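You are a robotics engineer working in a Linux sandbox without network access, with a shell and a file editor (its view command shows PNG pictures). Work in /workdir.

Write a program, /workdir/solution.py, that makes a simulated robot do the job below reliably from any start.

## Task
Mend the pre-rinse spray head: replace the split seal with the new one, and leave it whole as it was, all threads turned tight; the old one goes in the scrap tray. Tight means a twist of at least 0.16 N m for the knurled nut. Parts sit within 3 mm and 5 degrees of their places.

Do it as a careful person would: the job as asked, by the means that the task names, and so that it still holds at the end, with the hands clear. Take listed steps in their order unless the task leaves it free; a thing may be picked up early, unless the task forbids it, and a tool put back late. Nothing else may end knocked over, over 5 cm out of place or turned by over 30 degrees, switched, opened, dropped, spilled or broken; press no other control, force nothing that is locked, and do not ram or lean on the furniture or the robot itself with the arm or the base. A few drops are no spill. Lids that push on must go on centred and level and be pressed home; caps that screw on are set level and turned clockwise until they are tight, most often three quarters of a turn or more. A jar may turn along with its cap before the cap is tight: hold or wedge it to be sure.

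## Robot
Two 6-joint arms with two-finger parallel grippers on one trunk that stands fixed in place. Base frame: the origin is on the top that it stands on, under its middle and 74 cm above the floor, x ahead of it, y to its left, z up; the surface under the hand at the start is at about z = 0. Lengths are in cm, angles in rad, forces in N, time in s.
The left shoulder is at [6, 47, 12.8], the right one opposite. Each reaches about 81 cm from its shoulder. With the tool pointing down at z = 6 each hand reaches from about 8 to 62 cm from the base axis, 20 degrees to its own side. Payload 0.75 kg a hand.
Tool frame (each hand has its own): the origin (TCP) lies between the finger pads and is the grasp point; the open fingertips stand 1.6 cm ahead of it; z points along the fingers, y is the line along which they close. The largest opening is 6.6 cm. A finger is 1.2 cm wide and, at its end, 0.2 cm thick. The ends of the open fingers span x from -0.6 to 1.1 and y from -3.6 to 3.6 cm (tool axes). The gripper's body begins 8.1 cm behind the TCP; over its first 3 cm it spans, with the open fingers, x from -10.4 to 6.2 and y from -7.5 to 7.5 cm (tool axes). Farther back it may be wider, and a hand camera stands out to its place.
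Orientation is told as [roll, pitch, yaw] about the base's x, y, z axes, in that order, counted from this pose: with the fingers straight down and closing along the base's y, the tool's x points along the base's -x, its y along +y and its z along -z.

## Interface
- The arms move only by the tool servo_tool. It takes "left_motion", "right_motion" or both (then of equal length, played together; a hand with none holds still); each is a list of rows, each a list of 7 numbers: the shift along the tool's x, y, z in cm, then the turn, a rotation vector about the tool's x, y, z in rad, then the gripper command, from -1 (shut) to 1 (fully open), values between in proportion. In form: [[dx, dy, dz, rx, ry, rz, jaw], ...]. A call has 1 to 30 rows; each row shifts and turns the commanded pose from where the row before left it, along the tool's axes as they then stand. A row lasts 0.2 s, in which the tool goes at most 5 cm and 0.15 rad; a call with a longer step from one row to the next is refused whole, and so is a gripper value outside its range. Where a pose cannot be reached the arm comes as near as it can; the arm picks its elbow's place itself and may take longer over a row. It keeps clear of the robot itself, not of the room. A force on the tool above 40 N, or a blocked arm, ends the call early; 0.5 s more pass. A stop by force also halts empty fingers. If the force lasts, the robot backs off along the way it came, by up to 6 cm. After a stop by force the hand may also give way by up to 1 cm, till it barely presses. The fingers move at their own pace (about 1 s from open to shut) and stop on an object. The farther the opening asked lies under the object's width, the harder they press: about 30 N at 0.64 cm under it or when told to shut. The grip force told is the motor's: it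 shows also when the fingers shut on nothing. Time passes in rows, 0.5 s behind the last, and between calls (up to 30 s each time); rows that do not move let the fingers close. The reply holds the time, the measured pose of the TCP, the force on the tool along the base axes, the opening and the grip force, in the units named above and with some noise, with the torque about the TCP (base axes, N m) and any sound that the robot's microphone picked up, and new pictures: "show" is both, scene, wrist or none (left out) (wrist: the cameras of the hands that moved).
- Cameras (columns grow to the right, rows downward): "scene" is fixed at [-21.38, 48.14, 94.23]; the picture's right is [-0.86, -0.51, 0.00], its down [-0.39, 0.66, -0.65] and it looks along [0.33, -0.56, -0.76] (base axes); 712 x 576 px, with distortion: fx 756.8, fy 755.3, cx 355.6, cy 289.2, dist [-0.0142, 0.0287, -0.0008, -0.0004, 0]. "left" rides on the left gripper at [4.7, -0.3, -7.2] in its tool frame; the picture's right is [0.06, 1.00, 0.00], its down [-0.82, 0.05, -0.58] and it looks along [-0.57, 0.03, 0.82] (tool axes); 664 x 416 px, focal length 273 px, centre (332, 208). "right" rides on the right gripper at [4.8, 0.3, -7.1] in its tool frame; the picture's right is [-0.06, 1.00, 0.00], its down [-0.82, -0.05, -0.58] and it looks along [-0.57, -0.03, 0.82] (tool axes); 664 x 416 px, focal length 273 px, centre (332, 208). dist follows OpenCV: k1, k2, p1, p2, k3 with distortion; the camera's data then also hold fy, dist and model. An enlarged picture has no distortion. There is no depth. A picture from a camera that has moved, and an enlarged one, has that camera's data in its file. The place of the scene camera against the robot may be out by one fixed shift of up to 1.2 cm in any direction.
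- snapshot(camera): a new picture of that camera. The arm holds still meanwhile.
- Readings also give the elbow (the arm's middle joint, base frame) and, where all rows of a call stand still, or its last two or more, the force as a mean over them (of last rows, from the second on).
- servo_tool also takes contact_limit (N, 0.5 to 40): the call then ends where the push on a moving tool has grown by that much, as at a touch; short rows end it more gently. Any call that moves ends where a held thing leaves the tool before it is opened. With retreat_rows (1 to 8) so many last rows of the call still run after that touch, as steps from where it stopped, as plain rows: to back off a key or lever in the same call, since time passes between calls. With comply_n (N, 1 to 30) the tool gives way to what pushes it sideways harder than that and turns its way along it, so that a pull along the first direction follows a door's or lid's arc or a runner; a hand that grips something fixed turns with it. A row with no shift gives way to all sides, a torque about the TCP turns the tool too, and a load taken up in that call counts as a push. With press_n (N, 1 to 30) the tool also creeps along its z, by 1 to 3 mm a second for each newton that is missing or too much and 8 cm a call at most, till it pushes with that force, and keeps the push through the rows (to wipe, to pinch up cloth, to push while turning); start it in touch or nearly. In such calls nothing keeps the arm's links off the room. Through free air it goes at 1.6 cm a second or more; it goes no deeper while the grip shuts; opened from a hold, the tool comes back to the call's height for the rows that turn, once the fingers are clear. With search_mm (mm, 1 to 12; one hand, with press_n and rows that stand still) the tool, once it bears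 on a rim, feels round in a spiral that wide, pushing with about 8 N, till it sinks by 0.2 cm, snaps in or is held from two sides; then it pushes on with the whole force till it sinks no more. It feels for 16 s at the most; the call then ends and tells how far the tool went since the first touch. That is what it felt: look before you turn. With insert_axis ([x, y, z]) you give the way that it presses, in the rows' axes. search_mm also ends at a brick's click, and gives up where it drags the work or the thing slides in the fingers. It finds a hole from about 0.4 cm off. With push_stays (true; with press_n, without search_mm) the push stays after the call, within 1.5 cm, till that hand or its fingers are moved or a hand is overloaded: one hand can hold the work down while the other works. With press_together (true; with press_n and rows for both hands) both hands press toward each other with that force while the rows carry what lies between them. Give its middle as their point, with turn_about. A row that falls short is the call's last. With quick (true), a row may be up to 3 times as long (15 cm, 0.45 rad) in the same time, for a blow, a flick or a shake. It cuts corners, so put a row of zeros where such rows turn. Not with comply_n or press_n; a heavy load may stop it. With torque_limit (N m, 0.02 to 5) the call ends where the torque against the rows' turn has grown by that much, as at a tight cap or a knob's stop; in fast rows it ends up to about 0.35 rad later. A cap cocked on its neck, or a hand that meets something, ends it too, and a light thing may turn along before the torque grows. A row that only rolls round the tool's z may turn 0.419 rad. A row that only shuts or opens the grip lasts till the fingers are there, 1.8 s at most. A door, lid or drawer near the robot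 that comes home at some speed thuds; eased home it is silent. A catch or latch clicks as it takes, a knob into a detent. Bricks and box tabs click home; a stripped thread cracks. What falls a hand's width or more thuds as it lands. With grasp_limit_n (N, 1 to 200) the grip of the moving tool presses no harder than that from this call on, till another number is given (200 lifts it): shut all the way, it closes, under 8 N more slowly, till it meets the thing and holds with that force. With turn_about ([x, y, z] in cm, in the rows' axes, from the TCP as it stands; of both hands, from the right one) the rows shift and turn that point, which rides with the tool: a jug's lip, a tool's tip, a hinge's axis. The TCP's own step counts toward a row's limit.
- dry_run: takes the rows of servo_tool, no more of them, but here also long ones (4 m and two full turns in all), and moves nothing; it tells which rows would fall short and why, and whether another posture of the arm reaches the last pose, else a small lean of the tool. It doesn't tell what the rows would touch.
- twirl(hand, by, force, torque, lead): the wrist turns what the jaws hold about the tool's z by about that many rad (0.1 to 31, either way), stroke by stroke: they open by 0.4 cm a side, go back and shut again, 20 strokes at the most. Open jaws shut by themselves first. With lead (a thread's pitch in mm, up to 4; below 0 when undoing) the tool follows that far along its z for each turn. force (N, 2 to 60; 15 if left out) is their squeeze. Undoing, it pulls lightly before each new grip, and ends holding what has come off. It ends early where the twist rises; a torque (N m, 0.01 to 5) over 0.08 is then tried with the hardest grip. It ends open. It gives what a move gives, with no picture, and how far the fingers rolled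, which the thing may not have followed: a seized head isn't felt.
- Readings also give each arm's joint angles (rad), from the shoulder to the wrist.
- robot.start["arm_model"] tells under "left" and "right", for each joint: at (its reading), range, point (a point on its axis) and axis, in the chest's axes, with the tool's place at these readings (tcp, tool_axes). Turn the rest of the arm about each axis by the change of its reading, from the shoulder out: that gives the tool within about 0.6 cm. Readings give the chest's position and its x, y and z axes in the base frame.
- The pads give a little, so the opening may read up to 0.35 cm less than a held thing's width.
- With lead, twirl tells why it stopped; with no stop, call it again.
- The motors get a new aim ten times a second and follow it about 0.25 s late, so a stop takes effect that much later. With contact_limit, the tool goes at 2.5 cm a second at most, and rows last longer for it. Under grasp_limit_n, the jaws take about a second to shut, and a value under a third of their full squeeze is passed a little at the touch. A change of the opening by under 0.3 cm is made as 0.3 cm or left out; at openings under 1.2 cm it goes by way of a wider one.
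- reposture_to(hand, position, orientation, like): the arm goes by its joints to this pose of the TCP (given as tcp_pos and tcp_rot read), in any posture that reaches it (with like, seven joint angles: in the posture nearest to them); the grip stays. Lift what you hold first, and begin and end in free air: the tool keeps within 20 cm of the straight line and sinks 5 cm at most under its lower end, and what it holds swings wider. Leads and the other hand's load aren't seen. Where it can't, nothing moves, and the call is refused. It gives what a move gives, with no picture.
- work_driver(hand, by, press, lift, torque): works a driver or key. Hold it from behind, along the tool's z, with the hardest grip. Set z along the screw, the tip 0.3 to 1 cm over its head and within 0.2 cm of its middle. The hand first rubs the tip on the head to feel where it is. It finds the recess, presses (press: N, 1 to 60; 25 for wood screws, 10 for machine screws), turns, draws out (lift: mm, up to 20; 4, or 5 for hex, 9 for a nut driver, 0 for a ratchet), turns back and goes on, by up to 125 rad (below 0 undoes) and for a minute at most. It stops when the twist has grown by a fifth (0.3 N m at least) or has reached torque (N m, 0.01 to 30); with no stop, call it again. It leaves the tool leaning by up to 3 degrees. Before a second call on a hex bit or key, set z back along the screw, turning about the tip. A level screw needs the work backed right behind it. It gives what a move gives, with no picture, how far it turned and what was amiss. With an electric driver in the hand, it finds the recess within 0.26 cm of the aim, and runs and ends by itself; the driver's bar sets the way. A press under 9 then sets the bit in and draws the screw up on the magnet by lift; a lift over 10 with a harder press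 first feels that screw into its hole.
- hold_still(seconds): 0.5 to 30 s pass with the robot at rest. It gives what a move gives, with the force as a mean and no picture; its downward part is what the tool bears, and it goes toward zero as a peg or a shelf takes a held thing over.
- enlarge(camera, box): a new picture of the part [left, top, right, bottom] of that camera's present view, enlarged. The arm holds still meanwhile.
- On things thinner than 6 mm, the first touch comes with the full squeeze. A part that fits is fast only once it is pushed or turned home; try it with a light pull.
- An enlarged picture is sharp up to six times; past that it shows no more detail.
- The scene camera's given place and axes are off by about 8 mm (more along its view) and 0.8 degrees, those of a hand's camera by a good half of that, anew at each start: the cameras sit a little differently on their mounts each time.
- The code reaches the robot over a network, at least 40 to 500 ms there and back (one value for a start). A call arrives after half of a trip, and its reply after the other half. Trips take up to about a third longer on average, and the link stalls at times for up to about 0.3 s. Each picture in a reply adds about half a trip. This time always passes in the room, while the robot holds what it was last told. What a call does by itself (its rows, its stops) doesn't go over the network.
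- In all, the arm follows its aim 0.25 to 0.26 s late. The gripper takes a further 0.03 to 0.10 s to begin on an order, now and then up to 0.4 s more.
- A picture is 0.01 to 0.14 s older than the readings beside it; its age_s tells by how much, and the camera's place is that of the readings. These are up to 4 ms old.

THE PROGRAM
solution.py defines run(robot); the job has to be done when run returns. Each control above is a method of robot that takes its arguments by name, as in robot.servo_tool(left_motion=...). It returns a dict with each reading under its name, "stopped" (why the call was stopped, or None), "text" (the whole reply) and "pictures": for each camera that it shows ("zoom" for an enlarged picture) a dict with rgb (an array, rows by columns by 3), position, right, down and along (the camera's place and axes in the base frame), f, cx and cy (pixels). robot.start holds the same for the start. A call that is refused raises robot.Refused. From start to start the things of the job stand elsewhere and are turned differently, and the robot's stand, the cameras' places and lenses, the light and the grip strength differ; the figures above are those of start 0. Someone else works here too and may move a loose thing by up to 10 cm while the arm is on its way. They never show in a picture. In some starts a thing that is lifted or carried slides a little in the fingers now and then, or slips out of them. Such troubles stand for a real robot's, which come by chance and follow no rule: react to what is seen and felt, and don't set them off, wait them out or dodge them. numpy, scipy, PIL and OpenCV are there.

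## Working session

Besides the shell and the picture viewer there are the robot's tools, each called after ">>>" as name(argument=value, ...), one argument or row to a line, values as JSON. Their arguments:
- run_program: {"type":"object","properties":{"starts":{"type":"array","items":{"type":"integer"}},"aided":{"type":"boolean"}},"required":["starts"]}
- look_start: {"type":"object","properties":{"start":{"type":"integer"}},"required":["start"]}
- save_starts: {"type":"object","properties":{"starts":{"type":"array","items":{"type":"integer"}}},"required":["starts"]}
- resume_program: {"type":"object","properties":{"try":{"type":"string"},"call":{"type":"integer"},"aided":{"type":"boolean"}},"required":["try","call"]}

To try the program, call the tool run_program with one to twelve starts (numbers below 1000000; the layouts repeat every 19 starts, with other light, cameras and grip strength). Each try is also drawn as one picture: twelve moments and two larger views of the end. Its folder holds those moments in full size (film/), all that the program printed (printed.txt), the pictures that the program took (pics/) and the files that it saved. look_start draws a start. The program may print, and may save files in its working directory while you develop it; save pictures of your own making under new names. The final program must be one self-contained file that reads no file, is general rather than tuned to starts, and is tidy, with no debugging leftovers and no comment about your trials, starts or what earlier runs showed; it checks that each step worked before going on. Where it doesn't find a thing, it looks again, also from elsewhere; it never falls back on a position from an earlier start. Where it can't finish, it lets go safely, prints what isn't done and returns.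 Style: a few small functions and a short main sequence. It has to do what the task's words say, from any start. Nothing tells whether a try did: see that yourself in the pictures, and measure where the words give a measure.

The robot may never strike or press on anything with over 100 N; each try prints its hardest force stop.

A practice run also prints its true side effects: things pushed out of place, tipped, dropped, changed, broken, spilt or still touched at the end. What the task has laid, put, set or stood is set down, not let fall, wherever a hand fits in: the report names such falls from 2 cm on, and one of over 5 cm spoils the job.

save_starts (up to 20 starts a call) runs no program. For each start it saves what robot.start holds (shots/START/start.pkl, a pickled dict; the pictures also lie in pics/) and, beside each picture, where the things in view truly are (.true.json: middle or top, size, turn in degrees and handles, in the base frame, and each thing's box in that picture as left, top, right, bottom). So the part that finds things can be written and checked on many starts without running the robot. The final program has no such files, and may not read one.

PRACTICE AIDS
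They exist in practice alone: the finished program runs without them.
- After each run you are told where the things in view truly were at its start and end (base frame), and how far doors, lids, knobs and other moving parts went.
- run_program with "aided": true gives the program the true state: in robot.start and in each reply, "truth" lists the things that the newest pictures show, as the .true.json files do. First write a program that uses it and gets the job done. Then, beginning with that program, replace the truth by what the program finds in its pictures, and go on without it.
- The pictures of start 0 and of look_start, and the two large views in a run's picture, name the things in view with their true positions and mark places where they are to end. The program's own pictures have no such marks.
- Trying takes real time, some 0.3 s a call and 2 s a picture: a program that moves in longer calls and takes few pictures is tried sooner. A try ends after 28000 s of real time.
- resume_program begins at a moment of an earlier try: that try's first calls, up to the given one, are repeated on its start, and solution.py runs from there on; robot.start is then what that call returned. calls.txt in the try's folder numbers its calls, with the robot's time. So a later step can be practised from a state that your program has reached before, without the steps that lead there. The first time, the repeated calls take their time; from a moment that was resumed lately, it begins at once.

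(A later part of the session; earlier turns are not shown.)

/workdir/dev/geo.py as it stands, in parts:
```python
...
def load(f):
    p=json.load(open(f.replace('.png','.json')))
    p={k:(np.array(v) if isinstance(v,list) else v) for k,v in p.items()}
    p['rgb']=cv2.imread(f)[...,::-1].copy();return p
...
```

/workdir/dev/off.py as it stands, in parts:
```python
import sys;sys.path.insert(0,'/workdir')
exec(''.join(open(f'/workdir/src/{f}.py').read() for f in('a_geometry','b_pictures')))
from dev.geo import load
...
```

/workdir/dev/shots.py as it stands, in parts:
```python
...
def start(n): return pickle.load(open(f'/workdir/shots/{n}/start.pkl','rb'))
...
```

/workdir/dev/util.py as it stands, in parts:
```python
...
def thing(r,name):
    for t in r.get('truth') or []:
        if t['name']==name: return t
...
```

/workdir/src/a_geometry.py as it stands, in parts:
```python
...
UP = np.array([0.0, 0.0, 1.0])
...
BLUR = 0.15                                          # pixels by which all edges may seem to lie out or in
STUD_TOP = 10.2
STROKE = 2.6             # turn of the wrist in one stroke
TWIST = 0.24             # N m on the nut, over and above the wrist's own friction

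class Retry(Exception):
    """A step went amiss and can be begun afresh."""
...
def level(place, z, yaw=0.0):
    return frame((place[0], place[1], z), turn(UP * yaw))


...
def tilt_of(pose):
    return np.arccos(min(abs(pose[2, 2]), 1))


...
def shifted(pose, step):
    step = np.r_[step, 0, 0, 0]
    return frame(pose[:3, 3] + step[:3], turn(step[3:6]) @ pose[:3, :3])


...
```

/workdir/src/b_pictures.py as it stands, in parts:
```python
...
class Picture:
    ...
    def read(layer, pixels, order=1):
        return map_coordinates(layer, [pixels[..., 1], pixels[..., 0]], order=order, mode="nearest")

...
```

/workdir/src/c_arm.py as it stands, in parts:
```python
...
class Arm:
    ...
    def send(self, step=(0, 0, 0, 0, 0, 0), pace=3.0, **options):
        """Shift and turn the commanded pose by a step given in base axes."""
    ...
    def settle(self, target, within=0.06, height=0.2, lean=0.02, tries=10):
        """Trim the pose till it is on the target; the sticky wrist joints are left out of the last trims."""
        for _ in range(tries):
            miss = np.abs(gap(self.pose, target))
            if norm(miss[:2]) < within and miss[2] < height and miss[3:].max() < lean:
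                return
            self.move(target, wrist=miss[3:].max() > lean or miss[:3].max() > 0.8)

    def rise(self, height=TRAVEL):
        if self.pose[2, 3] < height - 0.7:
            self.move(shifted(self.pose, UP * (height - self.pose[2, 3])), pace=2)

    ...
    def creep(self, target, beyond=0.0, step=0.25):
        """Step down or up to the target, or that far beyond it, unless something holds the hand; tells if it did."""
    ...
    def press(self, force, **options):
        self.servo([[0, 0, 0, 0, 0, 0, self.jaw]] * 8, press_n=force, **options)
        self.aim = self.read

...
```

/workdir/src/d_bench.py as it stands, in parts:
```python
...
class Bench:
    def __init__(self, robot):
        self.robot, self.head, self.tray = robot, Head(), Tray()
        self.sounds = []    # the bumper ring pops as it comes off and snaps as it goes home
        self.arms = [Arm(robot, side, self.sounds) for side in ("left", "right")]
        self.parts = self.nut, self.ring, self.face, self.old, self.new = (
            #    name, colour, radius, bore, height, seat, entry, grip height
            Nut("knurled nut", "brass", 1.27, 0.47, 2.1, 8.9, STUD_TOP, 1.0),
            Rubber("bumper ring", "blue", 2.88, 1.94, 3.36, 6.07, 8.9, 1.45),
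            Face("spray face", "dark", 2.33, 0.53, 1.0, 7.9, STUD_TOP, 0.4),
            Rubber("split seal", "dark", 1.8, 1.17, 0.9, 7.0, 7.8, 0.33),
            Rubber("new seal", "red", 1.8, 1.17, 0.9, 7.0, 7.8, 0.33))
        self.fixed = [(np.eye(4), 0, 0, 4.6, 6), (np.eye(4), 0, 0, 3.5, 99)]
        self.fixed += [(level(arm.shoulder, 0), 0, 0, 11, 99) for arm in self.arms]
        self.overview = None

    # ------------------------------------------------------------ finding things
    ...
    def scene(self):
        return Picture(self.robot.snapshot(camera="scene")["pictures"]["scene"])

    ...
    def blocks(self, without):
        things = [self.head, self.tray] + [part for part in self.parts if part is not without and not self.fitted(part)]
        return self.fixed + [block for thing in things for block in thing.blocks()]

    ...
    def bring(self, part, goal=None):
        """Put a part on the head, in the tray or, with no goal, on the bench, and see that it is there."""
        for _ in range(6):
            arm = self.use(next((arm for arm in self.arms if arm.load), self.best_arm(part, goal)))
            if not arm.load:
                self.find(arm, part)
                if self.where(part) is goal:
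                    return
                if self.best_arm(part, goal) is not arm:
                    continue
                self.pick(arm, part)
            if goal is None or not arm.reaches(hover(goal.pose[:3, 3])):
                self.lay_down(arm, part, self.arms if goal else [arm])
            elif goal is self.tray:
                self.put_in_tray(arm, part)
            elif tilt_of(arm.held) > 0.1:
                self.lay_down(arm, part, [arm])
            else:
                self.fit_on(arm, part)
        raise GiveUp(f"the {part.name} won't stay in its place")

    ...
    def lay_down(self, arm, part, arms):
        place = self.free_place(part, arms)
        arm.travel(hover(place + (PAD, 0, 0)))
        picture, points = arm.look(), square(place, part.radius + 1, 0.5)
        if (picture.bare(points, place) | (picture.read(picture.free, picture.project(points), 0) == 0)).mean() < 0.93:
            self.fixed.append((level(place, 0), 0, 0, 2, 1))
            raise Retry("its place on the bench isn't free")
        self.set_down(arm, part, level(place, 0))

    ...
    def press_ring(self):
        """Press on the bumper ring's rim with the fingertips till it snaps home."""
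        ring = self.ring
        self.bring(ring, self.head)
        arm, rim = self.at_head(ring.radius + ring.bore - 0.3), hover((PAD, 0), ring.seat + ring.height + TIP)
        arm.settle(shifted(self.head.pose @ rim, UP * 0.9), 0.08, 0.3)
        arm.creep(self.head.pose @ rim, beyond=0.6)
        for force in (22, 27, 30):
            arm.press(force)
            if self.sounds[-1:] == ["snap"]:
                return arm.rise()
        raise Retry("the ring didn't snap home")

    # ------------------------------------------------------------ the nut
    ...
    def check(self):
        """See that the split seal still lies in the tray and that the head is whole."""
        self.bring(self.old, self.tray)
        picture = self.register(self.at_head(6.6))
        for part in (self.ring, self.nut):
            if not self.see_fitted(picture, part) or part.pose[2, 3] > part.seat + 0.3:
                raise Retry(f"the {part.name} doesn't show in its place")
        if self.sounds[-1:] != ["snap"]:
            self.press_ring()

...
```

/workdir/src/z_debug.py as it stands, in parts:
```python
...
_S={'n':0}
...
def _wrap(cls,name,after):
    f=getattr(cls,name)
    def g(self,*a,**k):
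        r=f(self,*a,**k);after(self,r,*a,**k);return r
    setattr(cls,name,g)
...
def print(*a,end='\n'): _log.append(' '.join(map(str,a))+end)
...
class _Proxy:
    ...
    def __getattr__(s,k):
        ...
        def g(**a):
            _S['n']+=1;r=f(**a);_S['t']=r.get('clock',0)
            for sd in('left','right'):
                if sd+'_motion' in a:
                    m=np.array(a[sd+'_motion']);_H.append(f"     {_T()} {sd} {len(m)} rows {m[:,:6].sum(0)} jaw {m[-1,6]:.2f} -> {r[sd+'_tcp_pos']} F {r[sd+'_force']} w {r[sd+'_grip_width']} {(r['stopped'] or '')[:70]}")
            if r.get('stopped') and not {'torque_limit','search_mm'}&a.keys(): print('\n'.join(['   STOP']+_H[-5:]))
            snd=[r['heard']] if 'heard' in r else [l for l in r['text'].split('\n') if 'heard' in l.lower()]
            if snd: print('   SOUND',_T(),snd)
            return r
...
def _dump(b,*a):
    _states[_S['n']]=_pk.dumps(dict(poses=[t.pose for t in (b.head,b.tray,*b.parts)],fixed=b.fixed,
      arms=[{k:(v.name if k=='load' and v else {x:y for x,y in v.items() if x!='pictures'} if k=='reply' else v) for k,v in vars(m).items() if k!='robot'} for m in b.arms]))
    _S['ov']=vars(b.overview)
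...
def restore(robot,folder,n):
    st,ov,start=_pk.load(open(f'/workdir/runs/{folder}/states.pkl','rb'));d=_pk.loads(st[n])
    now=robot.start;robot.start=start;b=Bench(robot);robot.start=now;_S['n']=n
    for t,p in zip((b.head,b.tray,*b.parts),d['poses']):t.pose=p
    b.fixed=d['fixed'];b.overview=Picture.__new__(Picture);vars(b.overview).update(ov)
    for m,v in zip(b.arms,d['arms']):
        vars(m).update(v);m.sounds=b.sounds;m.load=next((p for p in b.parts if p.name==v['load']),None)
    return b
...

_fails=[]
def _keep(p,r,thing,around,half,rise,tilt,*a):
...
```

```bash
cd /workdir && dev/tr 8 12 12 1 170; echo =======; dev/tr 14 12 10 2 170; echo ======; dev/pr 15 170 | grep -v "   reg 0.9\|   reg 1.0" | tail -32
```

```text
  pick right knurled nut [144 214s]
   creep False [ 0.01 -0.   -0.09] F [-2.4, -4.6, 0.6]
   shut 2.39 32.8
   creep False [ 0.05 -0.04 -0.04] F [5.7, 9.3, -2.3]
  lay_down right knurled nut [156 225s]
   place [ 22.9  -22.46   0.  ]
   STOP
     [153 222s] right 1 rows [ 0.02 -0.04 -1.77 -0.03 -0.02  0.  ] jaw -1.00 -> [27.6, -7.42, 11.75] F [5.3, 10.8, -2.6] w 2.39 
     [154 223s] right 1 rows [ 0.01 -0.   -0.6  -0.01 -0.01 -0.  ] jaw -1.00 -> [27.62, -7.42, 12.18] F [4.9, 8.2, -4.1] w 2.39 
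     [155 224s] right 1 rows [ 0.03  0.01 -0.6  -0.01 -0.01 -0.  ] jaw -1.00 -> [27.63, -7.43, 12.87] F [6.4, 14.1, 1.0] w 2.39 
     [156 225s] right 1 rows [ 0.06  0.03 -0.4  -0.01 -0.   -0.  ] jaw -1.00 -> [27.64, -7.46, 13.23] F [5.7, 9.3, -2.3] w 2.39 
     [157 227s] right 2 rows [-0.11  0.2  -2.77 -0.   -0.    0.  ] jaw -1.00 -> [27.69, -7.46, 15.82] F [-1.9, -5.1, -1.5] w 0.0 stopped in row 2 (right hand): the held t
Again, since it slipped out of the fingers.
  find right knurled nut [158 228s]
   fitted knurled nut False 0.59 [ 0.14 -0.04  4.66  1.8  -1.17 -0.01]
   grasp [ 0.   -0.18]
   sight knurled nut False 0.55 [27.54 -7.5 ] err [ 0.02 -0.01  0.13 -0.89  0.94  2.76] z 15.6  true [27.7, -9.2, 10.5] tilt 72
Again, since the knurled nut wasn't where it was last seen.
  find right knurled nut [177 257s]
   grasp [-0.26  0.36]
   sight knurled nut False 0.28 [32.57 -7.34] err [ 0.02 -0.01  0.13 -0.89  0.94  2.76] z 16.0  true [27.7, -9.2, 10.5] tilt 72
Again, since the knurled nut wasn't where it was last seen.
  find right knurled nut [188 276s]
   grasp [ 1.56 -0.18]
   sight knurled nut False 0.39 [ 27.57 -11.91] err [ 0.02 -0.01  0.13 -0.89  0.94  2.76] z 16.2  true [27.7, -9.2, 10.5] tilt 72
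=======
  find left spray face [219 302s]
   fitted spray face True 0.97 [-0.05 -0.01  0.02  0.18 -0.48 30.24]
  pick left spray face [224 308s]
   creep False [ 0.06 -0.01  0.02] F [-2.7, 8.4, 1.5]
   shut 4.6 28.6
   creep False [ 0.   -0.04  0.06] F [0.8, -5.0, -4.6]
  lay_down left spray face [245 329s]
   place [10.84 13.89  0.  ]
   held spray face 0.98 [ 0.29 -0.01  1.84] [0.93 1.35] w 4.6 bel [10.81 14.09 14.78]  true [10.3, 14.2, 14.7] tilt 1
   creep True [-0.01 -0.06  0.05] F [-0.1, 5.9, 3.8]
  find left spray face [262 348s]
   sight spray face False 0.32 [10.78 13.96] err [ 0.05 -0.01  0.24 -1.23  1.93 -1.34] z 16.4  true [10.4, 14.1, 0.5] tilt 0
Again, since the spray face wasn't where it was last seen.
  find left spray face [311 445s]
   grasp [-1.3  -0.18]
   sight spray face False 0.26 [22.09  6.44] err [ 0.05 -0.01  0.24 -1.23  1.93 -1.34] z 16.0  true [10.4, 14.1, 0.5] tilt 0
Again, since the spray face wasn't where it was last seen.
  find left spray face [341 502s]
   grasp [-1.3  -0.18]
   sight spray face False 0.28 [22.13  6.61] err [ 0.05 -0.01  0.24 -1.23  1.93 -1.34] z 15.9  true [10.4, 14.1, 0.5] tilt 0
Again, since the spray face wasn't where it was last seen.
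  find left spray face [418 654s]
   grasp [1.3 0. ]
   sight spray face False 0 [18.8  20.33] err [ 0.05 -0.01  0.24 -1.23  1.93 -1.34] z 16.1  true [10.4, 14.1, 0.5] tilt 0
Again, since the spray face wasn't where it was last seen.
  find left spray face [461 741s]
   grasp [-1.3  -0.18]
======
  pick right bumper ring [607 841s]
   sight bumper ring True 1.0 [ 22.32 -32.39] err [-0.02  0.    0.12 -0.28 -0.35  0.89] z 9.4  true [22.4, -32.1, 1.7] tilt 0
   sight bumper ring True 1.0 [ 22.35 -32.41] err [-0.02  0.    0.09 -0.31 -0.46  0.89] z 5.4  true [22.4, -32.1, 1.7] tilt 0
   creep False [0.06 0.05 0.04] F [-6.9, -5.6, -0.5]
   shut 2.74 32.2
  lay_down right bumper ring [625 864s]
   place [ 22.18 -32.36   0.  ]
   held bumper ring 0.96 [0.16 0.08 3.01] [ 4.74 -2.47] w 2.74 bel [ 22.29 -32.2   15.08]  true [22.4, -32.0, 15.1] tilt 6
   creep True [0.08 0.06 0.19] F [-9.1, -4.8, -1.1]
  find right bumper ring [638 879s]
   sight bumper ring True 1.0 [ 22.11 -32.36] err [-0.02  0.    0.17 -0.3   0.05  0.89] z 15.8  true [22.3, -32.2, 1.7] tilt 0
  pick right bumper ring [640 881s]
   sight bumper ring True 1.0 [ 22.19 -32.44] err [-0.02  0.    0.11 -0.34 -0.3   0.89] z 9.3  true [22.3, -32.2, 1.7] tilt 0
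   sight bumper ring True 1.0 [ 22.22 -32.45] err [-0.02  0.    0.06 -0.29 -0.54  0.89] z 5.5  true [22.3, -32.2, 1.7] tilt 0
   creep False [ 0.01 -0.04 -0.03] F [-5.1, -5.0, 1.7]
   shut 2.77 31.7
  lay_down right bumper ring [655 900s]
   place [ 22.18 -32.36   0.  ]
   held bumper ring 0.93 [0.07 0.1  2.96] [ 4.97 -3.2 ] w 2.77 bel [ 22.23 -32.44  14.62]  true [22.3, -32.2, 14.7] tilt 5
   creep True [-0.    0.04  0.08] F [-12.9, -7.8, 7.8]
  find right bumper ring [670 918s]
   sight bumper ring True 1.0 [ 22.03 -32.36] err [-0.02  0.    0.15 -0.36 -0.05  0.89] z 15.8  true [22.2, -32.2, 1.7] tilt 0
  pick right bumper ring [672 920s]
   sight bumper ring True 1.0 [ 22.11 -32.45] err [-0.02  0.    0.12 -0.32 -0.34  0.89] z 9.3  true [22.2, -32.2, 1.7] tilt 0
   sight bumper ring True 1.0 [ 22.12 -32.43] err [-0.02  0.    0.07 -0.22 -0.51  0.89] z 5.5  true [22.2, -32.2, 1.7] tilt 0
   creep False [-0.    0.02 -0.02] F [-6.3, -7.0, 0.3]
   shut 2.74 33.2
  lay_down right bumper ring [687 939s]
   place [ 22.18 -32.36   0.  ]
   held bumper ring 0.94 [0.1  0.09 2.92] [ 5.24 -2.84] w 2.74 bel [ 22.4  -32.19  15.12]  true [22.5, -32.0, 15.2] tilt 6
   creep True [0.03 0.01 0.11] F [-11.3, -7.3, 6.3]
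Stopped, since the bumper ring won't stay in its place. Not done: fit the bumper ring, fit the nut, tighten the nut, check the work.
```

```bash
cd /workdir && dev/tr 9 10 8 1 170; echo =======; dev/tr 13 8 8 1 170; echo ======; dev/tr 16 12 4 2 190
```

```text
  lay_down right spray face [248 361s]
   place [ 26.35 -22.98   0.  ]
   held spray face 1.0 [0.23 0.   1.74] [ 1.33 -1.18] w 4.59 bel [ 26.37 -23.04  14.71]  true [26.2, -22.6, 14.9] tilt 1
   creep False [-0.03 -0.06 -0.11] F [-7.2, -6.8, 0.2]
  find right spray face [261 378s]
   sight spray face True 0.99 [ 26.35 -23.11] err [ 0.08 -0.1  -0.17  0.22 -1.64  2.91] z 16.1  true [26.1, -22.8, 0.5] tilt 0
  find right split seal [263 381s]
   fitted split seal True 0.93 [0. 0. 0. 0. 0. 0.]
  pick right split seal [269 389s]
   creep False [-0.02 -0.03 -0.23] F [-1.8, -3.2, 0.8]
Again, since the fingers shut to 4.1 cm, not on it.
  find right split seal [279 405s]
   fitted split seal True 0.97 [0. 0. 0. 0. 0. 0.]
  pick right split seal [286 413s]
   creep False [-0.05  0.05 -0.08] F [-7.5, -13.2, -1.3]
   shut 3.48 33.0
   creep False [-0.04  0.07  0.05] F [6.5, 11.5, -1.0]
  lay_down right split seal [304 433s]
   place [11.35 -0.48  0.  ]
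=======
   creep False [-0.09  0.01 -0.11] F [-1.8, -3.8, 2.8]
   shut 3.5 29.2
   STOP
     [289 338s] right 1 rows [ 0.02 -0.01 -0.6  -0.01 -0.01 -0.  ] jaw -1.00 -> [32.69, -8.02, 10.07] F [7.5, 12.6, -0.3] w 3.5 
     [290 339s] right 1 rows [ 0.01  0.05 -0.6  -0.01 -0.01 -0.  ] jaw -1.00 -> [32.75, -8.02, 10.54] F [7.1, 9.3, -2.6] w 3.5 
     [291 340s] right 1 rows [ 0.15  0.12 -0.6  -0.01 -0.01 -0.  ] jaw -1.00 -> [32.72, -7.96, 11.18] F [8.1, 10.3, -1.2] w 3.5 
     [292 340s] right 1 rows [ 0.03  0.   -0.6  -0.01 -0.01 -0.  ] jaw -1.00 -> [32.67, -8.02, 11.85] F [10.9, 14.3, 1.4] w 3.23 
     [293 342s] right 1 rows [-0.03  0.06 -0.6  -0.01 -0.01 -0.  ] jaw -1.00 -> [32.66, -8.0, 11.85] F [-5.8, -7.7, 0.4] w 0.71 stopped in row 1 (right hand): the held th
Again, since it slipped out of the fingers.
  find right split seal [294 343s]
   fitted split seal True 0.95 [0. 0. 0. 0. 0. 0.]
  pick right split seal [300 349s]
   creep False [-0.07  0.01  0.08] F [-7.3, -9.6, 0.1]
   shut 3.5 28.9
   creep False [-0.01 -0.03 -0.01] F [1.6, 5.3, -5.2]
  lay_down right split seal [316 362s]
   place [11.48  4.02  0.  ]
======
   shut 2.84 30.4
  fit_on left bumper ring [471 687s]
   held bumper ring 1.0 [ 0.22 -0.09  3.15] [2.17 2.19] w 2.84 bel [22.57  1.02 14.54]  true [22.6, 1.9, 14.6] tilt 4
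   held bumper ring 0.95 [ 0.21 -0.1   3.15] [2.23 2.23] w 2.84 bel [22.65  1.04 12.71]  true [22.6, 1.9, 12.8] tilt 1
   held bumper ring 0.96 [ 0.21 -0.13  3.14] [2.29 3.83] w 5.74 bel [22.57  1.12 11.72]  true [22.5, 2.0, 11.8] tilt 2
   creep True [ 0.02 -0.06 -0.01] F [-4.5, 9.1, 1.7]
  find left bumper ring [509 733s]
   fitted bumper ring True 0.97 [-0.04 -0.01  0.09 -0.1  -0.37 -0.  ]
   creep True [-0.22  0.7   0.28] F [-5.3, 13.0, -2.2]
   press 22 {} [22.73  1.55 10.55] [-0.7, -4.1, 27.7] None
   press 27 {} [22.74  1.56 10.52] [-1.1, -2.5, 33.2] None
   press 30 {} [22.76  1.56 10.51] [-2.0, -0.1, 36.1] None
Again, since the ring didn't snap home.
  find left bumper ring [534 767s]
   STOP
     [531 760s] left 1 rows [-0.12  0.11 -1.7   0.    0.    0.  ] jaw 0.37 -> [22.65, 1.82, 11.02] F [-5.3, 13.0, -2.2] w 4.52 
     [532 762s] left 8 rows [0. 0. 0. 0. 0. 0.] jaw 0.37 -> [22.7, 1.58, 10.26] F [-0.7, -4.1, 27.7] w 4.36 
     [533 765s] left 8 rows [0. 0. 0. 0. 0. 0.] jaw 0.37 -> [22.71, 1.59, 10.23] F [-1.1, -2.5, 33.2] w 4.36 
     [534 767s] left 8 rows [0. 0. 0. 0. 0. 0.] jaw 0.37 -> [22.73, 1.59, 10.22] F [-2.0, -0.1, 36.1] w 4.36 
     [535 768s] left 2 rows [0. 0. 0. 0. 0. 0.] jaw 1.00 -> [22.84, 2.21, 10.35] F [-0.5, 3.0, -1.7] w 5.12 stopped in row 1 (left hand): the force on the tool passed its limit a
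Again, since stopped in row 1 (left hand): the force on the tool passed its limit at 50 N (the readings are from after the stop); the commanded pose is now the measured one.
  find left bumper ring [535 768s]
   fitted bumper ring True 0.97 [-0.08 -0.01  0.08 -0.09 -0.46 -0.  ]
   SOUND [558 797s] ['snap']
   creep True [-0.05  0.32  0.13] F [-4.9, 10.9, 1.1]
```

```bash
cd /workdir && for d in runs/03[0-4]_start*; do f=$d/log.txt; [ -f $f ] || continue; echo "$d slips $(grep -c 'slipped out' $f) picks $(grep -c '  pick ' $f) moved $(grep -c 'no longer under\|where it was last' $f)"; done | column -c 200; grep -h "held " runs/03[34]_start*/log.txt | sed -E 's/ bel.*(tilt.*)/ \1/' | awk '{print}' | python3 -c "
import sys,re,numpy as np,collections
D=collections.defaultdict(list)
for l in sys.stdin:
    m=re.match(r' +held (\w+ \w+) ([\d.]+) \[(.*?)\] \[(.*?)\]',l)
    D[m[1]].append([float(m[2])]+[float(x) for x in (m[3]+' '+m[4]).split()])
np.set_printoptions(precision=2,suppress=True,linewidth=200)
for k,v in D.items():
    v=np.array(v);print(k,len(v));print(np.percentile(v,[0,10,50,90,100],axis=0))
"
```

```text
bash: column: command not found
Traceback (most recent call last):
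  File "<string>", line 6, in <module>
    D[m[1]].append([float(m[2])]+[float(x) for x in (m[3]+' '+m[4]).split()])
      ~^^^
TypeError: 'NoneType' object is not subscriptable
```

```bash
cd /workdir && ls runs/034_start8 runs/034_start8/pics | head -30; sed -n 150,162p runs/034_start8/calls.txt | cut -c1-220; python3 -m dev.f1 034_start8 034_start14 034_start17 | grep -v "^  "
```

```text
runs/034_start8:
calls.txt
fails.pkl
film
film.png
log.txt
pics
printed.txt
solution.py
states.pkl

runs/034_start8/pics:
000_left.json
000_left.png
000_right.json
000_right.png
000_scene.json
000_scene.png
002_left.json
002_left.png
005_right.json
005_right.png
006_scene.json
006_scene.png
009_right.json
009_right.png
012_right.json
012_right.png
013_right.json
013_right.png
150 219.1 s servo_tool
151 219.9 s servo_tool
152 221.4 s servo_tool
153 222.2 s servo_tool
154 223.1 s servo_tool
155 223.9 s servo_tool
156 224.8 s servo_tool
157 226.8 s servo_tool
158 228.4 s hold_still
159 230.1 s servo_tool
160 230.9 s servo_tool
161 231.9 s servo_tool
162 232.7 s servo_tool
034_start8 162 knurled nut [27.4  -7.46  9.25] 0.4 0.3 0.03
034_start8 162 knurled nut [27.4  -7.46  9.85] 1.2 0.6 0.2
034_start8 165 knurled nut [27.54 -7.5   0.  ] 13 0.25 0.01
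034_start14 265 spray face [10.78 13.96  0.  ] 13 0.25 0.01
034_start14 267 spray face [10.78 13.96  0.  ] 22 0.44999999999999996 0.03
034_start14 270 spray face [10.78 13.96  0.  ] 22 0.44999999999999996 0.03
034_start17 21 scrap tray [22.  0.  0.] 34 0.44999999999999996 0.03
034_start17 556 knurled nut [21.68 -1.51  0.  ] 13 0.25 0.01
034_start17 564 knurled nut [21.68 -1.51  0.  ] 22 0.44999999999999996 0.03
```

View /workdir/dev/t.png

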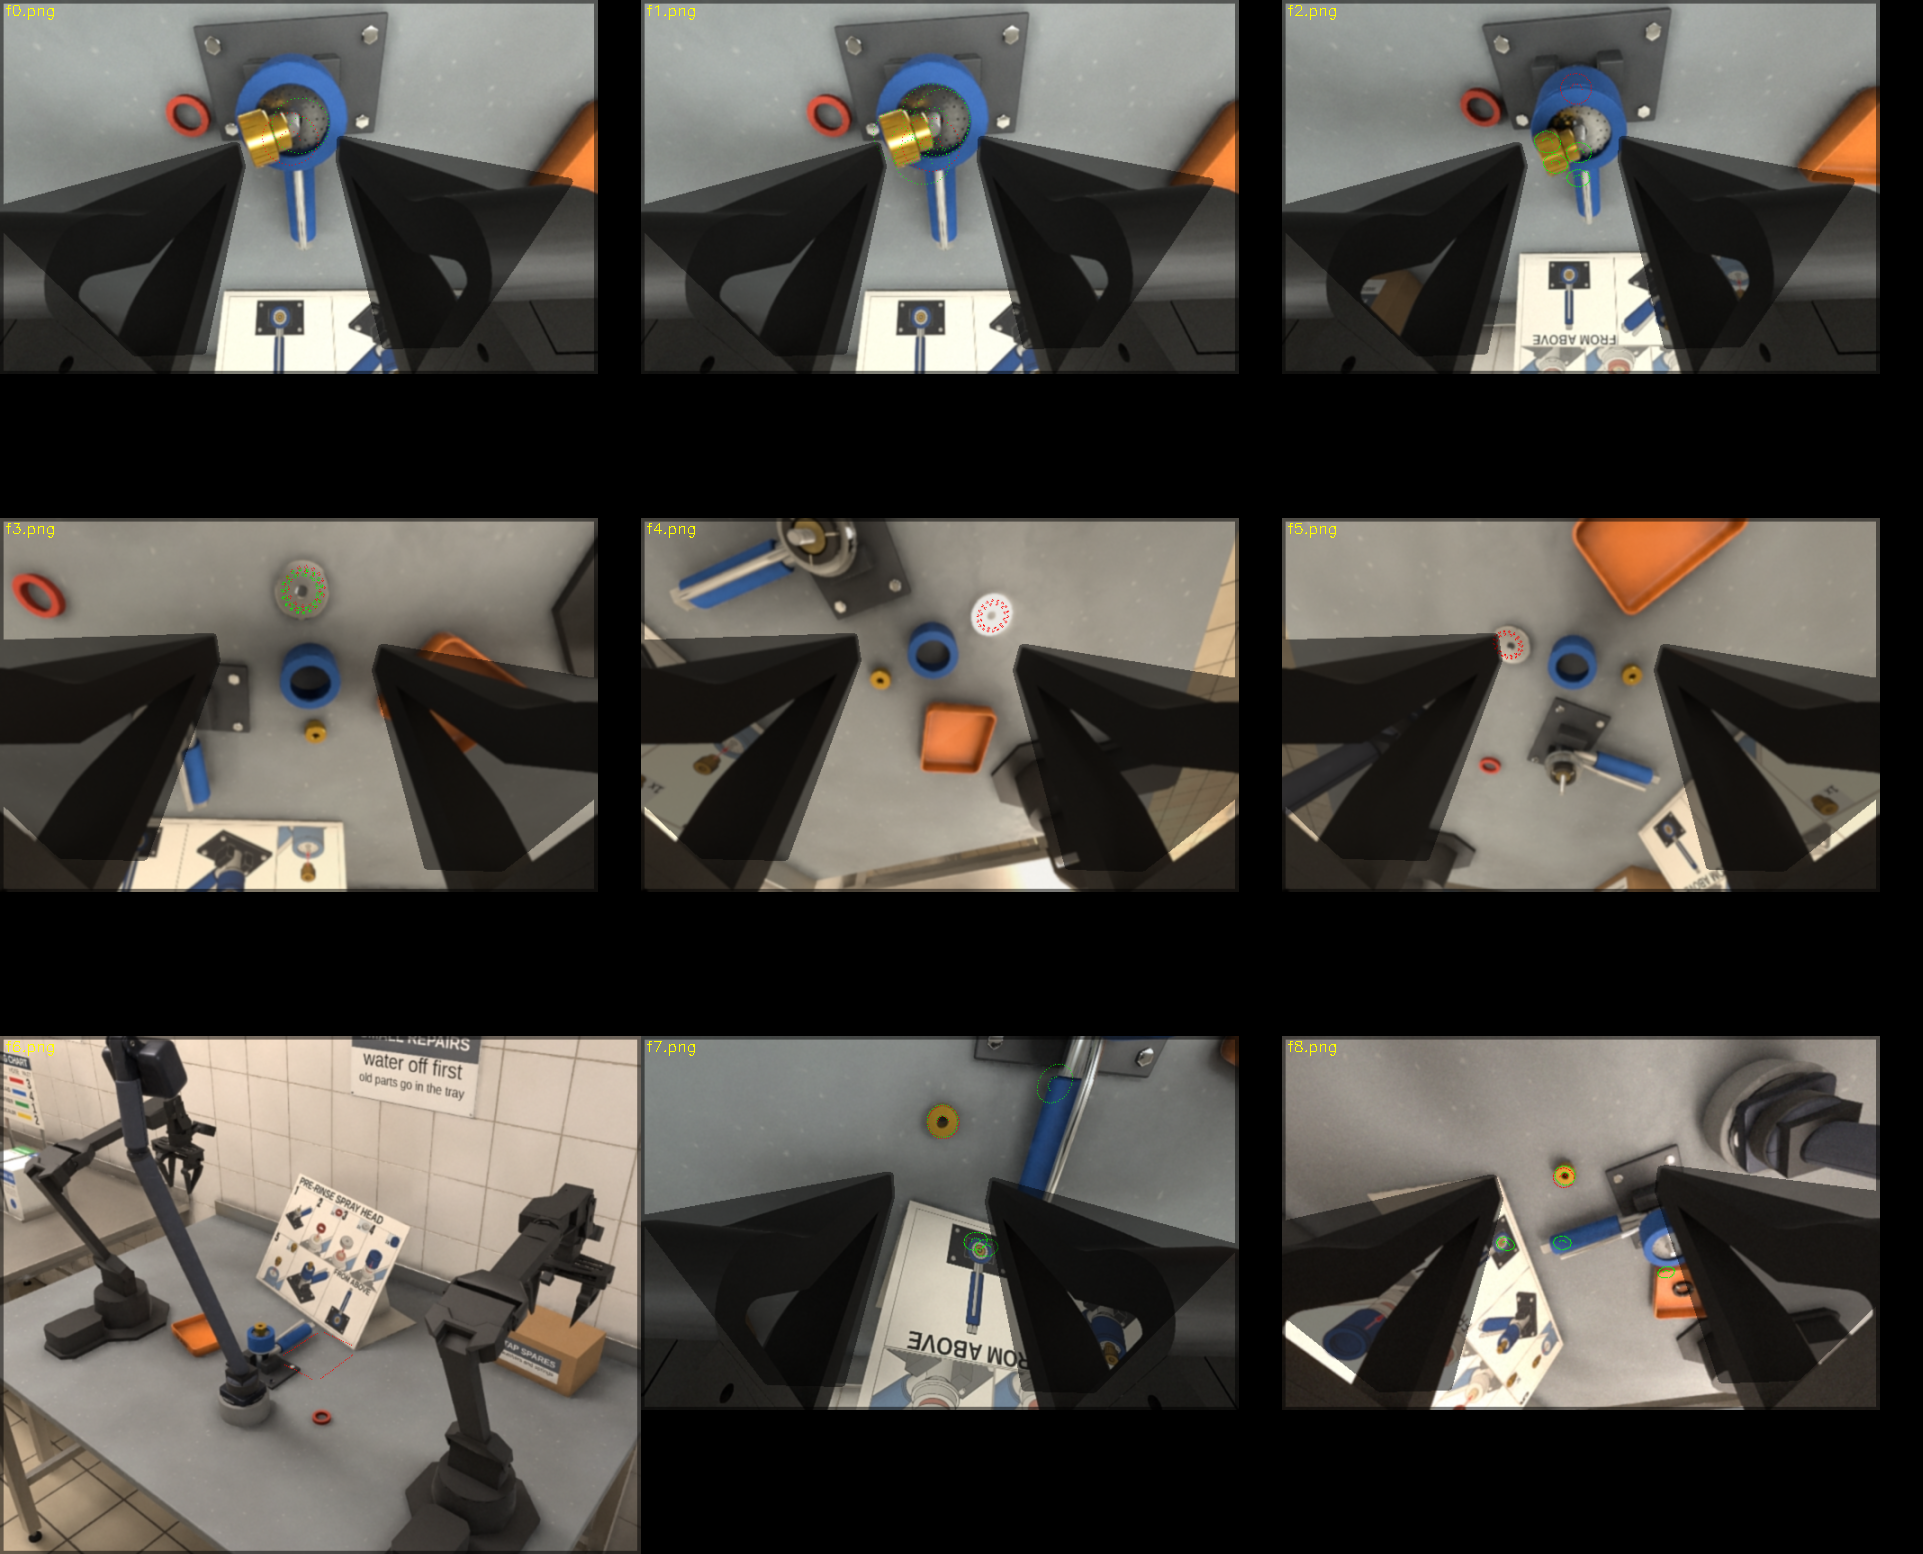

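```bash
cd /workdir && for d in runs/03[0-4]_start*; do f=$d/log.txt; [ -f $f ] || continue; echo -n "${d#runs/}:$(grep -c 'slipped out' $f)/$(grep -c '  pick ' $f) "; done; echo; grep -h "   held " runs/03[34]_start*/log.txt | python3 -c "
import sys,re,numpy as np,collections
D=collections.defaultdict(list)
for l in sys.stdin:
    m=re.match(r' +held (\w+ \w+) ([\d.]+) \[(.*?)\] \[(.*?)\]',l)
    if m: D[m[1]].append([float(m[2])]+[float(x) for x in (m[3]+' '+m[4]).split()])
np.set_printoptions(precision=2,suppress=True,linewidth=200)
for k,v in D.items():
    v=np.array(v);print(k,len(v));print(np.percentile(v,[0,10,50,90,100],axis=0))
"; dev/tr 17 6 3 4 200
```

```text
030_start0:0/9 030_start1:1/9 030_start2:0/9 030_start3:1/4 030_start4:0/9 030_start5:0/11 032_start10:1/11 032_start11:0/8 032_start12:1/11 032_start6:0/3 032_start8:0/4 032_start9:0/16 033_start1:0/8 033_start13:0/16 033_start3:0/9 033_start6:0/9 033_start8:0/17 033_start9:0/16 034_start13:1/10 034_start14:0/3 034_start15:0/13 034_start16:0/8 034_start17:0/8 034_start8:1/1 034_start9:0/10 
knurled nut 24
[[ 0.92 -0.07 -0.05  2.42 -0.6  -1.87]
 [ 0.94  0.02 -0.04  2.48  0.04 -1.45]
 [ 1.    0.23 -0.    2.56  1.43  0.04]
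 [ 1.    0.28  0.04  2.64  2.27  1.29]
 [ 1.    0.31  0.04  2.66  2.85  1.61]]
bumper ring 39
[[ 0.91  0.07 -0.13  2.91  0.46 -3.2 ]
 [ 0.93  0.12 -0.09  2.95  0.79 -2.33]
 [ 1.    0.22  0.05  3.07  1.74 -1.11]
 [ 1.    0.34  0.08  3.17  4.8   2.2 ]
 [ 1.    0.37  0.11  4.34  5.24  3.83]]
spray face 28
[[ 0.95  0.2  -0.02  1.74 -1.12 -1.91]
 [ 0.97  0.21 -0.01  1.83  0.12 -1.69]
 [ 0.99  0.26  0.    2.    0.96 -0.71]
 [ 1.    0.33  0.01  2.07  2.04  1.53]
 [ 1.    0.34  0.02  2.08  2.61  2.01]]
split seal 67
[[ 0.75 -0.02 -0.03  1.83  0.61 -2.32]
 [ 0.84  0.13 -0.01  2.08  2.49 -2.14]
 [ 0.92  0.3   0.02  2.1   3.57 -1.69]
 [ 0.94  0.31  0.03  2.33  4.69  0.61]
 [ 0.98  0.32  0.03  2.61  5.2   1.88]]
new seal 27
[[ 0.75  0.   -0.03  1.77 -0.31 -1.42]
 [ 0.79  0.12 -0.01  1.82  0.84 -1.25]
 [ 0.92  0.27  0.    1.89  2.65 -0.25]
 [ 0.99  0.35  0.01  1.95  3.9   0.76]
 [ 1.    0.43  0.02  2.14 20.84  1.96]]
   sight new seal True 0.86 [  7.66 -13.06] err [-0.08  0.66  0.15 -0.24 -0.21 -1.49] z 2.9  true [7.6, -13.5, 0.5] tilt 0
   creep False [ 0.05 -0.2  -0.03] F [-2.2, -10.9, 2.0]
   shut 1.7 33.1
  lay_down right new seal [358 410s]
   place [21.7  -1.57  0.  ]
   held new seal 0.94 [0.27 0.01 1.91] [ 2.78 -1.42] w 1.7 bel [21.68 -1.57 14.72]  true [21.6, -2.1, 14.8] tilt 1
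Again, since its place on the bench isn't free.
  lay_down right new seal [360 412s]
   place [ 9.7  -4.57  0.  ]
   held new seal 0.94 [0.26 0.01 1.9 ] [ 3.38 -1.12] w 1.7 bel [ 9.77 -4.3  14.8 ]  true [9.7, -4.8, 14.9] tilt 2
--
   fitted bumper ring True 0.99 [-0.04 -0.04  0.08 -0.03 -0.4  -0.  ]
   SOUND [548 597s] ['snap']
   creep True [0.03 0.03 0.15] F [-0.4, 6.7, 3.5]
   press 22 {} [13.02  7.4  11.12] [0.9, 2.4, 26.2] None
  find left knurled nut [552 602s]
   sight knurled nut False 0.48 [21.68 -1.51] err [ 0.02  0.03 -0.23 -0.68 -1.73 -2.81] z 15.7  true [21.4, -2.0, 1.1] tilt 0
Again, since the knurled nut wasn't where it was last seen.
  find left knurled nut [576 642s]
   sight knurled nut False 0.39 [34.67  4.09] err [ 0.02  0.03 -0.23 -0.68 -1.73 -2.81] z 16.0  true [21.4, -2.0, 1.1] tilt 0
Again, since the knurled nut wasn't where it was last seen.
  find left knurled nut [610 698s]
   grasp [ 0.   -0.18]
   sight knurled nut False 0.48 [55.45 21.36] err [ 0.02  0.03 -0.23 -0.68 -1.73 -2.81] z 17.0  true [21.4, -2.0, 1.1] tilt 0
Again, since the knurled nut wasn't where it was last seen.
  find left knurled nut [619 710s]
   grasp [0.78 0.  ]
   STOP
```

```bash
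cd /workdir && for r in 030_start1 030_start3 032_start10 032_start12; do echo == $r; grep -v "   reg " runs/$r/log.txt | grep -B7 -A3 "slipped out" | cut -c1-170 | grep -v "creep\|shut"; done; grep -B3 -A2 " 4.34\]\|20.84" runs/03[34]_start*/log.txt | cut -c1-190
```

```text
== 030_start1
  find left knurled nut [521 722s]
   sight knurled nut True 1.0 [21.84 18.8 ] err [ 0.04 -0.02  0.66  0.22  2.57  3.52] z 16.6  true [21.4, 18.9, 1.1] tilt 0
  pick left knurled nut [526 728s]
   sight knurled nut True 1.0 [21.72 18.66] err [ 0.04 -0.02  0.66  0.21  2.55  3.52] z 8.4  true [21.4, 18.9, 1.1] tilt 0
   sight knurled nut True 1.0 [21.57 18.56] err [ 0.04 -0.02  0.45  0.09  2.59  3.52] z 4.0  true [21.4, 18.9, 1.1] tilt 0
Again, since it slipped out of the fingers.
  find left knurled nut [547 754s]
   sight knurled nut True 0.86 [21.9  13.44] err [ 0.04 -0.02  1.15 -0.03  2.44  3.51] z 16.8  true [21.4, 13.7, 1.1] tilt 180
  pick left knurled nut [551 759s]
== 030_start3
   fitted split seal True 0.96 [0. 0. 0. 0. 0. 0.]
  pick left split seal [277 385s]
  put_in_tray left split seal [295 403s]
   SOUND [297 407s] ['thud']
Again, since it slipped out of the fingers.
  find left split seal [298 409s]
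   grasp [-0.52  0.  ]
   sight split seal False 0.44 [14.8   6.78] err [ 0.07  0.44 -0.25  1.55 -2.48  0.2 ] z 16.3  true [13.3, -1.7, 1.3] tilt 180
== 032_start10
   held new seal 1.0 [0.21 0.07 1.96] [ 4.   -6.96] w 1.74 bel [ 22.76 -12.89  11.38]  true [22.5, -12.9, 11.7] tilt 10
   held new seal 0.96 [0.32 0.12 1.77] [  1.15 -13.79] w 3.52 bel [ 22.65 -12.9    9.1 ]  true [22.5, -12.9, 9.3] tilt 9
   press 8 {'search_mm': 3} [ 23.   -12.7    9.16] [5.5, 7.6, 9.2] None
   press 8 {'search_mm': 3} [ 22.97 -12.7    9.16] [5.6, 4.0, 7.2] None
Again, since it caught above its seat.
  fit_on right new seal [418 611s]
Again, since it slipped out of the fingers.
  find right new seal [419 613s]
   fitted new seal False 0.06 [-0.41  0.07  7.31  1.14 -1.34  3.06]
   grasp [0.52 0.  ]
== 032_start12
  fit_on right new seal [453 570s]
   STOP
     [450 534s] right 1 rows [-0.24  0.04 -0.63  0.    0.    0.  ] jaw -1.00 -> [26.88, -12.18, 9.65] F [-1.6, -7.4, 0.0] w 3.42 
     [451 551s] right 8 rows [0. 0. 0. 0. 0. 0.] jaw -1.00 -> [27.1, -11.94, 9.45] F [0.1, 8.2, 17.3] w 3.42 
     [452 568s] right 8 rows [0. 0. 0. 0. 0. 0.] jaw -1.00 -> [27.11, -11.94, 9.43] F [-11.1, -8.4, 14.6] w 3.42 
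     [453 570s] right 7 rows [-1.08 -0.07 -3.93 -0.08 -0.04  0.02] jaw -1.00 -> [27.26, -12.44, 11.67] F [4.3, 12.5, 0.4] w 3.42 
     [454 572s] right 3 rows [-1.65  0.73 -3.87 -0.01 -0.    0.  ] jaw -1.00 -> [27.42, -12.49, 15.3] F [1.9, 5.2, 2.9] w 0.0 stopped in row 3 (right hand): the held thin
Again, since it slipped out of the fingers.
  find right new seal [455 574s]
   fitted new seal True 1.0 [-0.    0.02 -0.09  0.   -2.38 -0.  ]
  find right spray face [461 580s]
runs/033_start3/log.txt-   shut 1.74 33.4
runs/033_start3/log.txt-  lay_down right new seal [337 460s]
runs/033_start3/log.txt-   place [ 27.88 -14.69   0.  ]
runs/033_start3/log.txt:   held new seal 1.0 [ 0.16 -0.    1.91] [20.84 -0.52] w 1.72 bel [ 27.8  -14.68  14.59]  true [27.8, -14.9, 14.6] tilt 21
runs/033_start3/log.txt-   creep False [ 0.04  0.06 -0.16] F [-5.0, -6.7, 9.0]
runs/033_start3/log.txt-  find right new seal [353 481s]
--
runs/034_start14/log.txt-   creep False [ 0.   -0.09  0.12] F [2.1, -5.2, -4.4]
runs/034_start14/log.txt-  lay_down left bumper ring [200 280s]
runs/034_start14/log.txt-   place [18.34 15.39  0.  ]
runs/034_start14/log.txt:   held bumper ring 1.0 [0.21 0.11 4.34] [ 1.74 -1.96] w 5.71 bel [18.48 15.53 13.47]  true [18.0, 15.6, 13.5] tilt 3
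runs/034_start14/log.txt-   creep False [-0.02  0.06 -0.1 ] F [-7.4, 23.2, 21.5]
runs/034_start14/log.txt-  find left bumper ring [217 300s]
```

```bash
cd /workdir && cat > dev/e1.py <<'E'
def trial(robot):
    b=restore(robot,'034_start8',156);a=b.arms[1]
    for i in range(8):
        r=robot.servo_tool(right_motion=[[0,0,-0.6,0,0,0,-1]],show='wrist')
        print(r['clock'],r['right_tcp_pos'],r['right_grip_width'],r['stopped'],[(t['centre'],t.get('tilt')) for t in r.get('truth',[]) if 'nut' in t['name']])
E
dev/mk dev/e1.py; sed -n 1,12p runs/034_start8/calls.txt
```

```text
1134 solution.py
1 3.3 s servo_tool
2 4.1 s servo_tool
3 6.9 s servo_tool
4 7.7 s servo_tool
5 8.0 s snapshot
6 11.8 s servo_tool
7 12.6 s servo_tool
8 13.5 s servo_tool
9 14.7 s servo_tool
10 15.6 s servo_tool
11 16.5 s servo_tool
12 17.5 s servo_tool
```

>>> resume_program(
  try="034_start8",
  call=156,
  aided=true,
)

```text
start 8: the program ran to its end; ended at 232 s after 8 calls; force stops 0; side effects: spray nut is still touched; picture: runs/035_start8/film.png
truly, at the start (base frame, cm): new seal middle [29.5, -17.4, 0.5], turned 41.0 degrees; spray face middle [27.5, -8.0, 8.4], turned -90.0 degrees; bumper ring middle [27.5, -8.0, 7.7], turned -90.0 degrees; knurled nut middle [27.5, -8.0, 9.9], turned -90.0 degrees; spray scrap top [35.7, 22.9, 0.4], turned -97.0 degrees; scrap tray middle [35.7, 22.9, 1.3], turned -97.0 degrees; leaflet middle [66.7, 0.0, 13.3], turned -93.0 degrees
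truly, at the end (base frame, cm): new seal middle [29.5, -17.4, 0.5], turned 41.0 degrees; spray face middle [27.5, -8.0, 8.4], turned -90.0 degrees; bumper ring middle [27.5, -8.0, 7.7], turned -90.0 degrees; knurled nut middle [27.4, -8.2, 15.6], turned 119.0 degrees; spray scrap top [35.7, 22.9, 0.4], turned -97.0 degrees; scrap tray middle [35.7, 22.9, 1.3], turned -97.0 degrees; leaflet middle [66.7, 0.0, 13.3], turned -93.0 degrees
225.7 [27.53, -7.61, 13.51] 2.53 None [([27.4, -8.2, 11.5], 2)]
226.7 [27.5, -7.64, 14.16] 2.39 None [([27.4, -8.2, 12.1], 2)]
227.6 [27.47, -7.64, 14.8] 2.39 None [([27.4, -8.2, 12.7], 2)]
228.5 [27.49, -7.64, 15.32] 2.39 None [([27.4, -8.2, 13.2], 2)]
229.5 [27.48, -7.65, 15.92] 2.39 None [([27.4, -8.2, 13.8], 2)]
230.4 [27.48, -7.66, 16.57] 2.39 None [([27.4, -8.2, 14.5], 2)]
231.3 [27.49, -7.64, 17.14] 2.39 None [([27.4, -8.2, 15.0], 2)]
232.3 [27.45, -7.66, 17.69] 2.39 None [([27.4, -8.2, 15.6], 2)]
```

```bash
cd /workdir && python3 - <<'E'
from dev.ed import *
sub('d_bench',
("""        self.overview = None
""","""        self.overview, self.taken = None, []
"""),
("""        return self.fixed + [block for""","""        return self.fixed + self.taken + [block for"""),
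("""self.fixed.append((level(place, 0), 0, 0, 2, 1))""","""self.taken.append((level(place, 0), 0, 0, 2, 1))"""),
("""tilt_of(arm.held) > 0.1:
                self.lay""","""tilt_of(arm.held) > ASKEW:
                self.lay"""),
("""tilt_of(arm.held) > 0.1:
            raise""","""tilt_of(arm.held) > ASKEW:
            raise"""),
("""        arm.settle(shifted(self.head.pose @ rim, UP * 0.9), 0.08, 0.3)
        arm.creep(self.head.pose @ rim, beyond=0.6)
        for force in (22, 27, 30):
            arm.press(force)
            if self.sounds[-1:] == ["snap"]:
                return arm.rise()
        raise Retry("the ring didn't snap home")
""","""        for above in (1.0, 0.5):
            arm.settle(shifted(self.head.pose @ rim, UP * above), 0.06, 0.15)
        for force in (6, 14, 22, 27, 30):
            if not self.snapped():
                arm.press(force)
        arm.send([0, 0, 5, 0, 0, 0], pace=1)
        if not self.snapped():
            raise Retry("the ring didn't snap home")

    def snapped(self):
        return self.sounds[-1:] == ["snap"]
"""),
("""        if self.sounds[-1:] != ["snap"]:""","""        if not self.snapped():"""))
sub('a_geometry',("STUD_TOP = 10.2\n","STUD_TOP = 10.2\nASKEW = 0.17             # tilt in the fingers beyond which a part is laid down and taken anew\n"))
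cut('z_debug',"_fails=[]",None,'''import zlib as _z
_finds=[];_init=Picture.__init__
def _init2(p,d): _init(p,d);p._raw=list(d['position']);p._truth=_S.get('truth')
Picture.__init__=_init2
def _keep(p,r,thing,around,half,rise,tilt,*a):
    _finds.append(dict(n=_S['n'],name=thing.name,raw=getattr(p,'_raw',None),pose=p.pose,free=_z.compress(p.free.tobytes()),args=(around,half,rise,tilt),
        squash=getattr(thing,'squash',1),result=r,truth=[t for t in getattr(p,'_truth',None) or [] if t['name']==thing.name]))
_wrap(Picture,'find',_keep)
_run3=run
def run(robot):
    try: _run3(robot)
    finally: _pk.dump(_finds,open('finds.pkl','wb'))
''')
sub('z_debug',("_S['t']=r.get('clock',0)","_S['t']=r.get('clock',0);_S['truth']=r.get('truth')"),
("fixed=b.fixed,","taken=b.taken,"),("b.fixed=d['fixed']","b.taken=d.get('taken',[])"))
E
dev/mk; python3 -c "
import json,glob
f=glob.glob('/workdir/shots/0/**/*left.true.json',recursive=True)+glob.glob('/workdir/shots/0/**/*scene.true.json',recursive=True);print(open(f[-1]).read()[:900])
import pickle;s=pickle.load(open('/workdir/shots/0/start.pkl','rb'));print(s['arm_model']['left']['range'])"
```

```text
1140 solution.py
{"time_s": 0.0, "things": [{"name": "new seal", "centre": [6.5, -14.9, 0.5], "size": [3.6, 3.6, 0.9], "yaw": -117.0, "tilt": 0, "foot_top_z": [0.0, 0.9], "box": [397, 332, 420, 353]}, {"name": "spray face", "centre": [17.5, -8.0, 8.4], "size": [4.7, 4.7, 1.0], "yaw": -90.0, "tilt": 0, "foot_top_z": [7.9, 8.9], "box": [310, 303, 336, 320]}, {"name": "bumper ring", "centre": [17.5, -8.0, 7.7], "size": [5.8, 5.8, 3.4], "yaw": -90.0, "tilt": 0, "foot_top_z": [6.0, 9.4], "box": [303, 294, 343, 339]}, {"name": "knurled nut", "centre": [17.5, -8.0, 9.9], "size": [2.5, 2.5, 2.1], "yaw": -90.0, "tilt": 0, "foot_top_z": [8.9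, 11.0], "box": [313, 296, 332, 316]}, {"name": "spray scrap", "top": [15.1, 6.9, 0.4], "size": [12.4, 9.4], "yaw": -110.0}, {"name": "leaflet", "centre": [53.6, -8.1, 13.3], "size": [42.0, 19.3, 26.5], "yaw": -86.0, "tilt": 0, "foot_top_z": [0.0, 26.5], "box": [-4, 54, 256, 37
[[-3.05433, 3.05433], [-1.81514, 1.22173], [0.0, 0.0], [0.03491, 3.10669], [-3.05433, 3.05433], [-1.8326, 2.19911], [-3.05433, 3.05433]]
```

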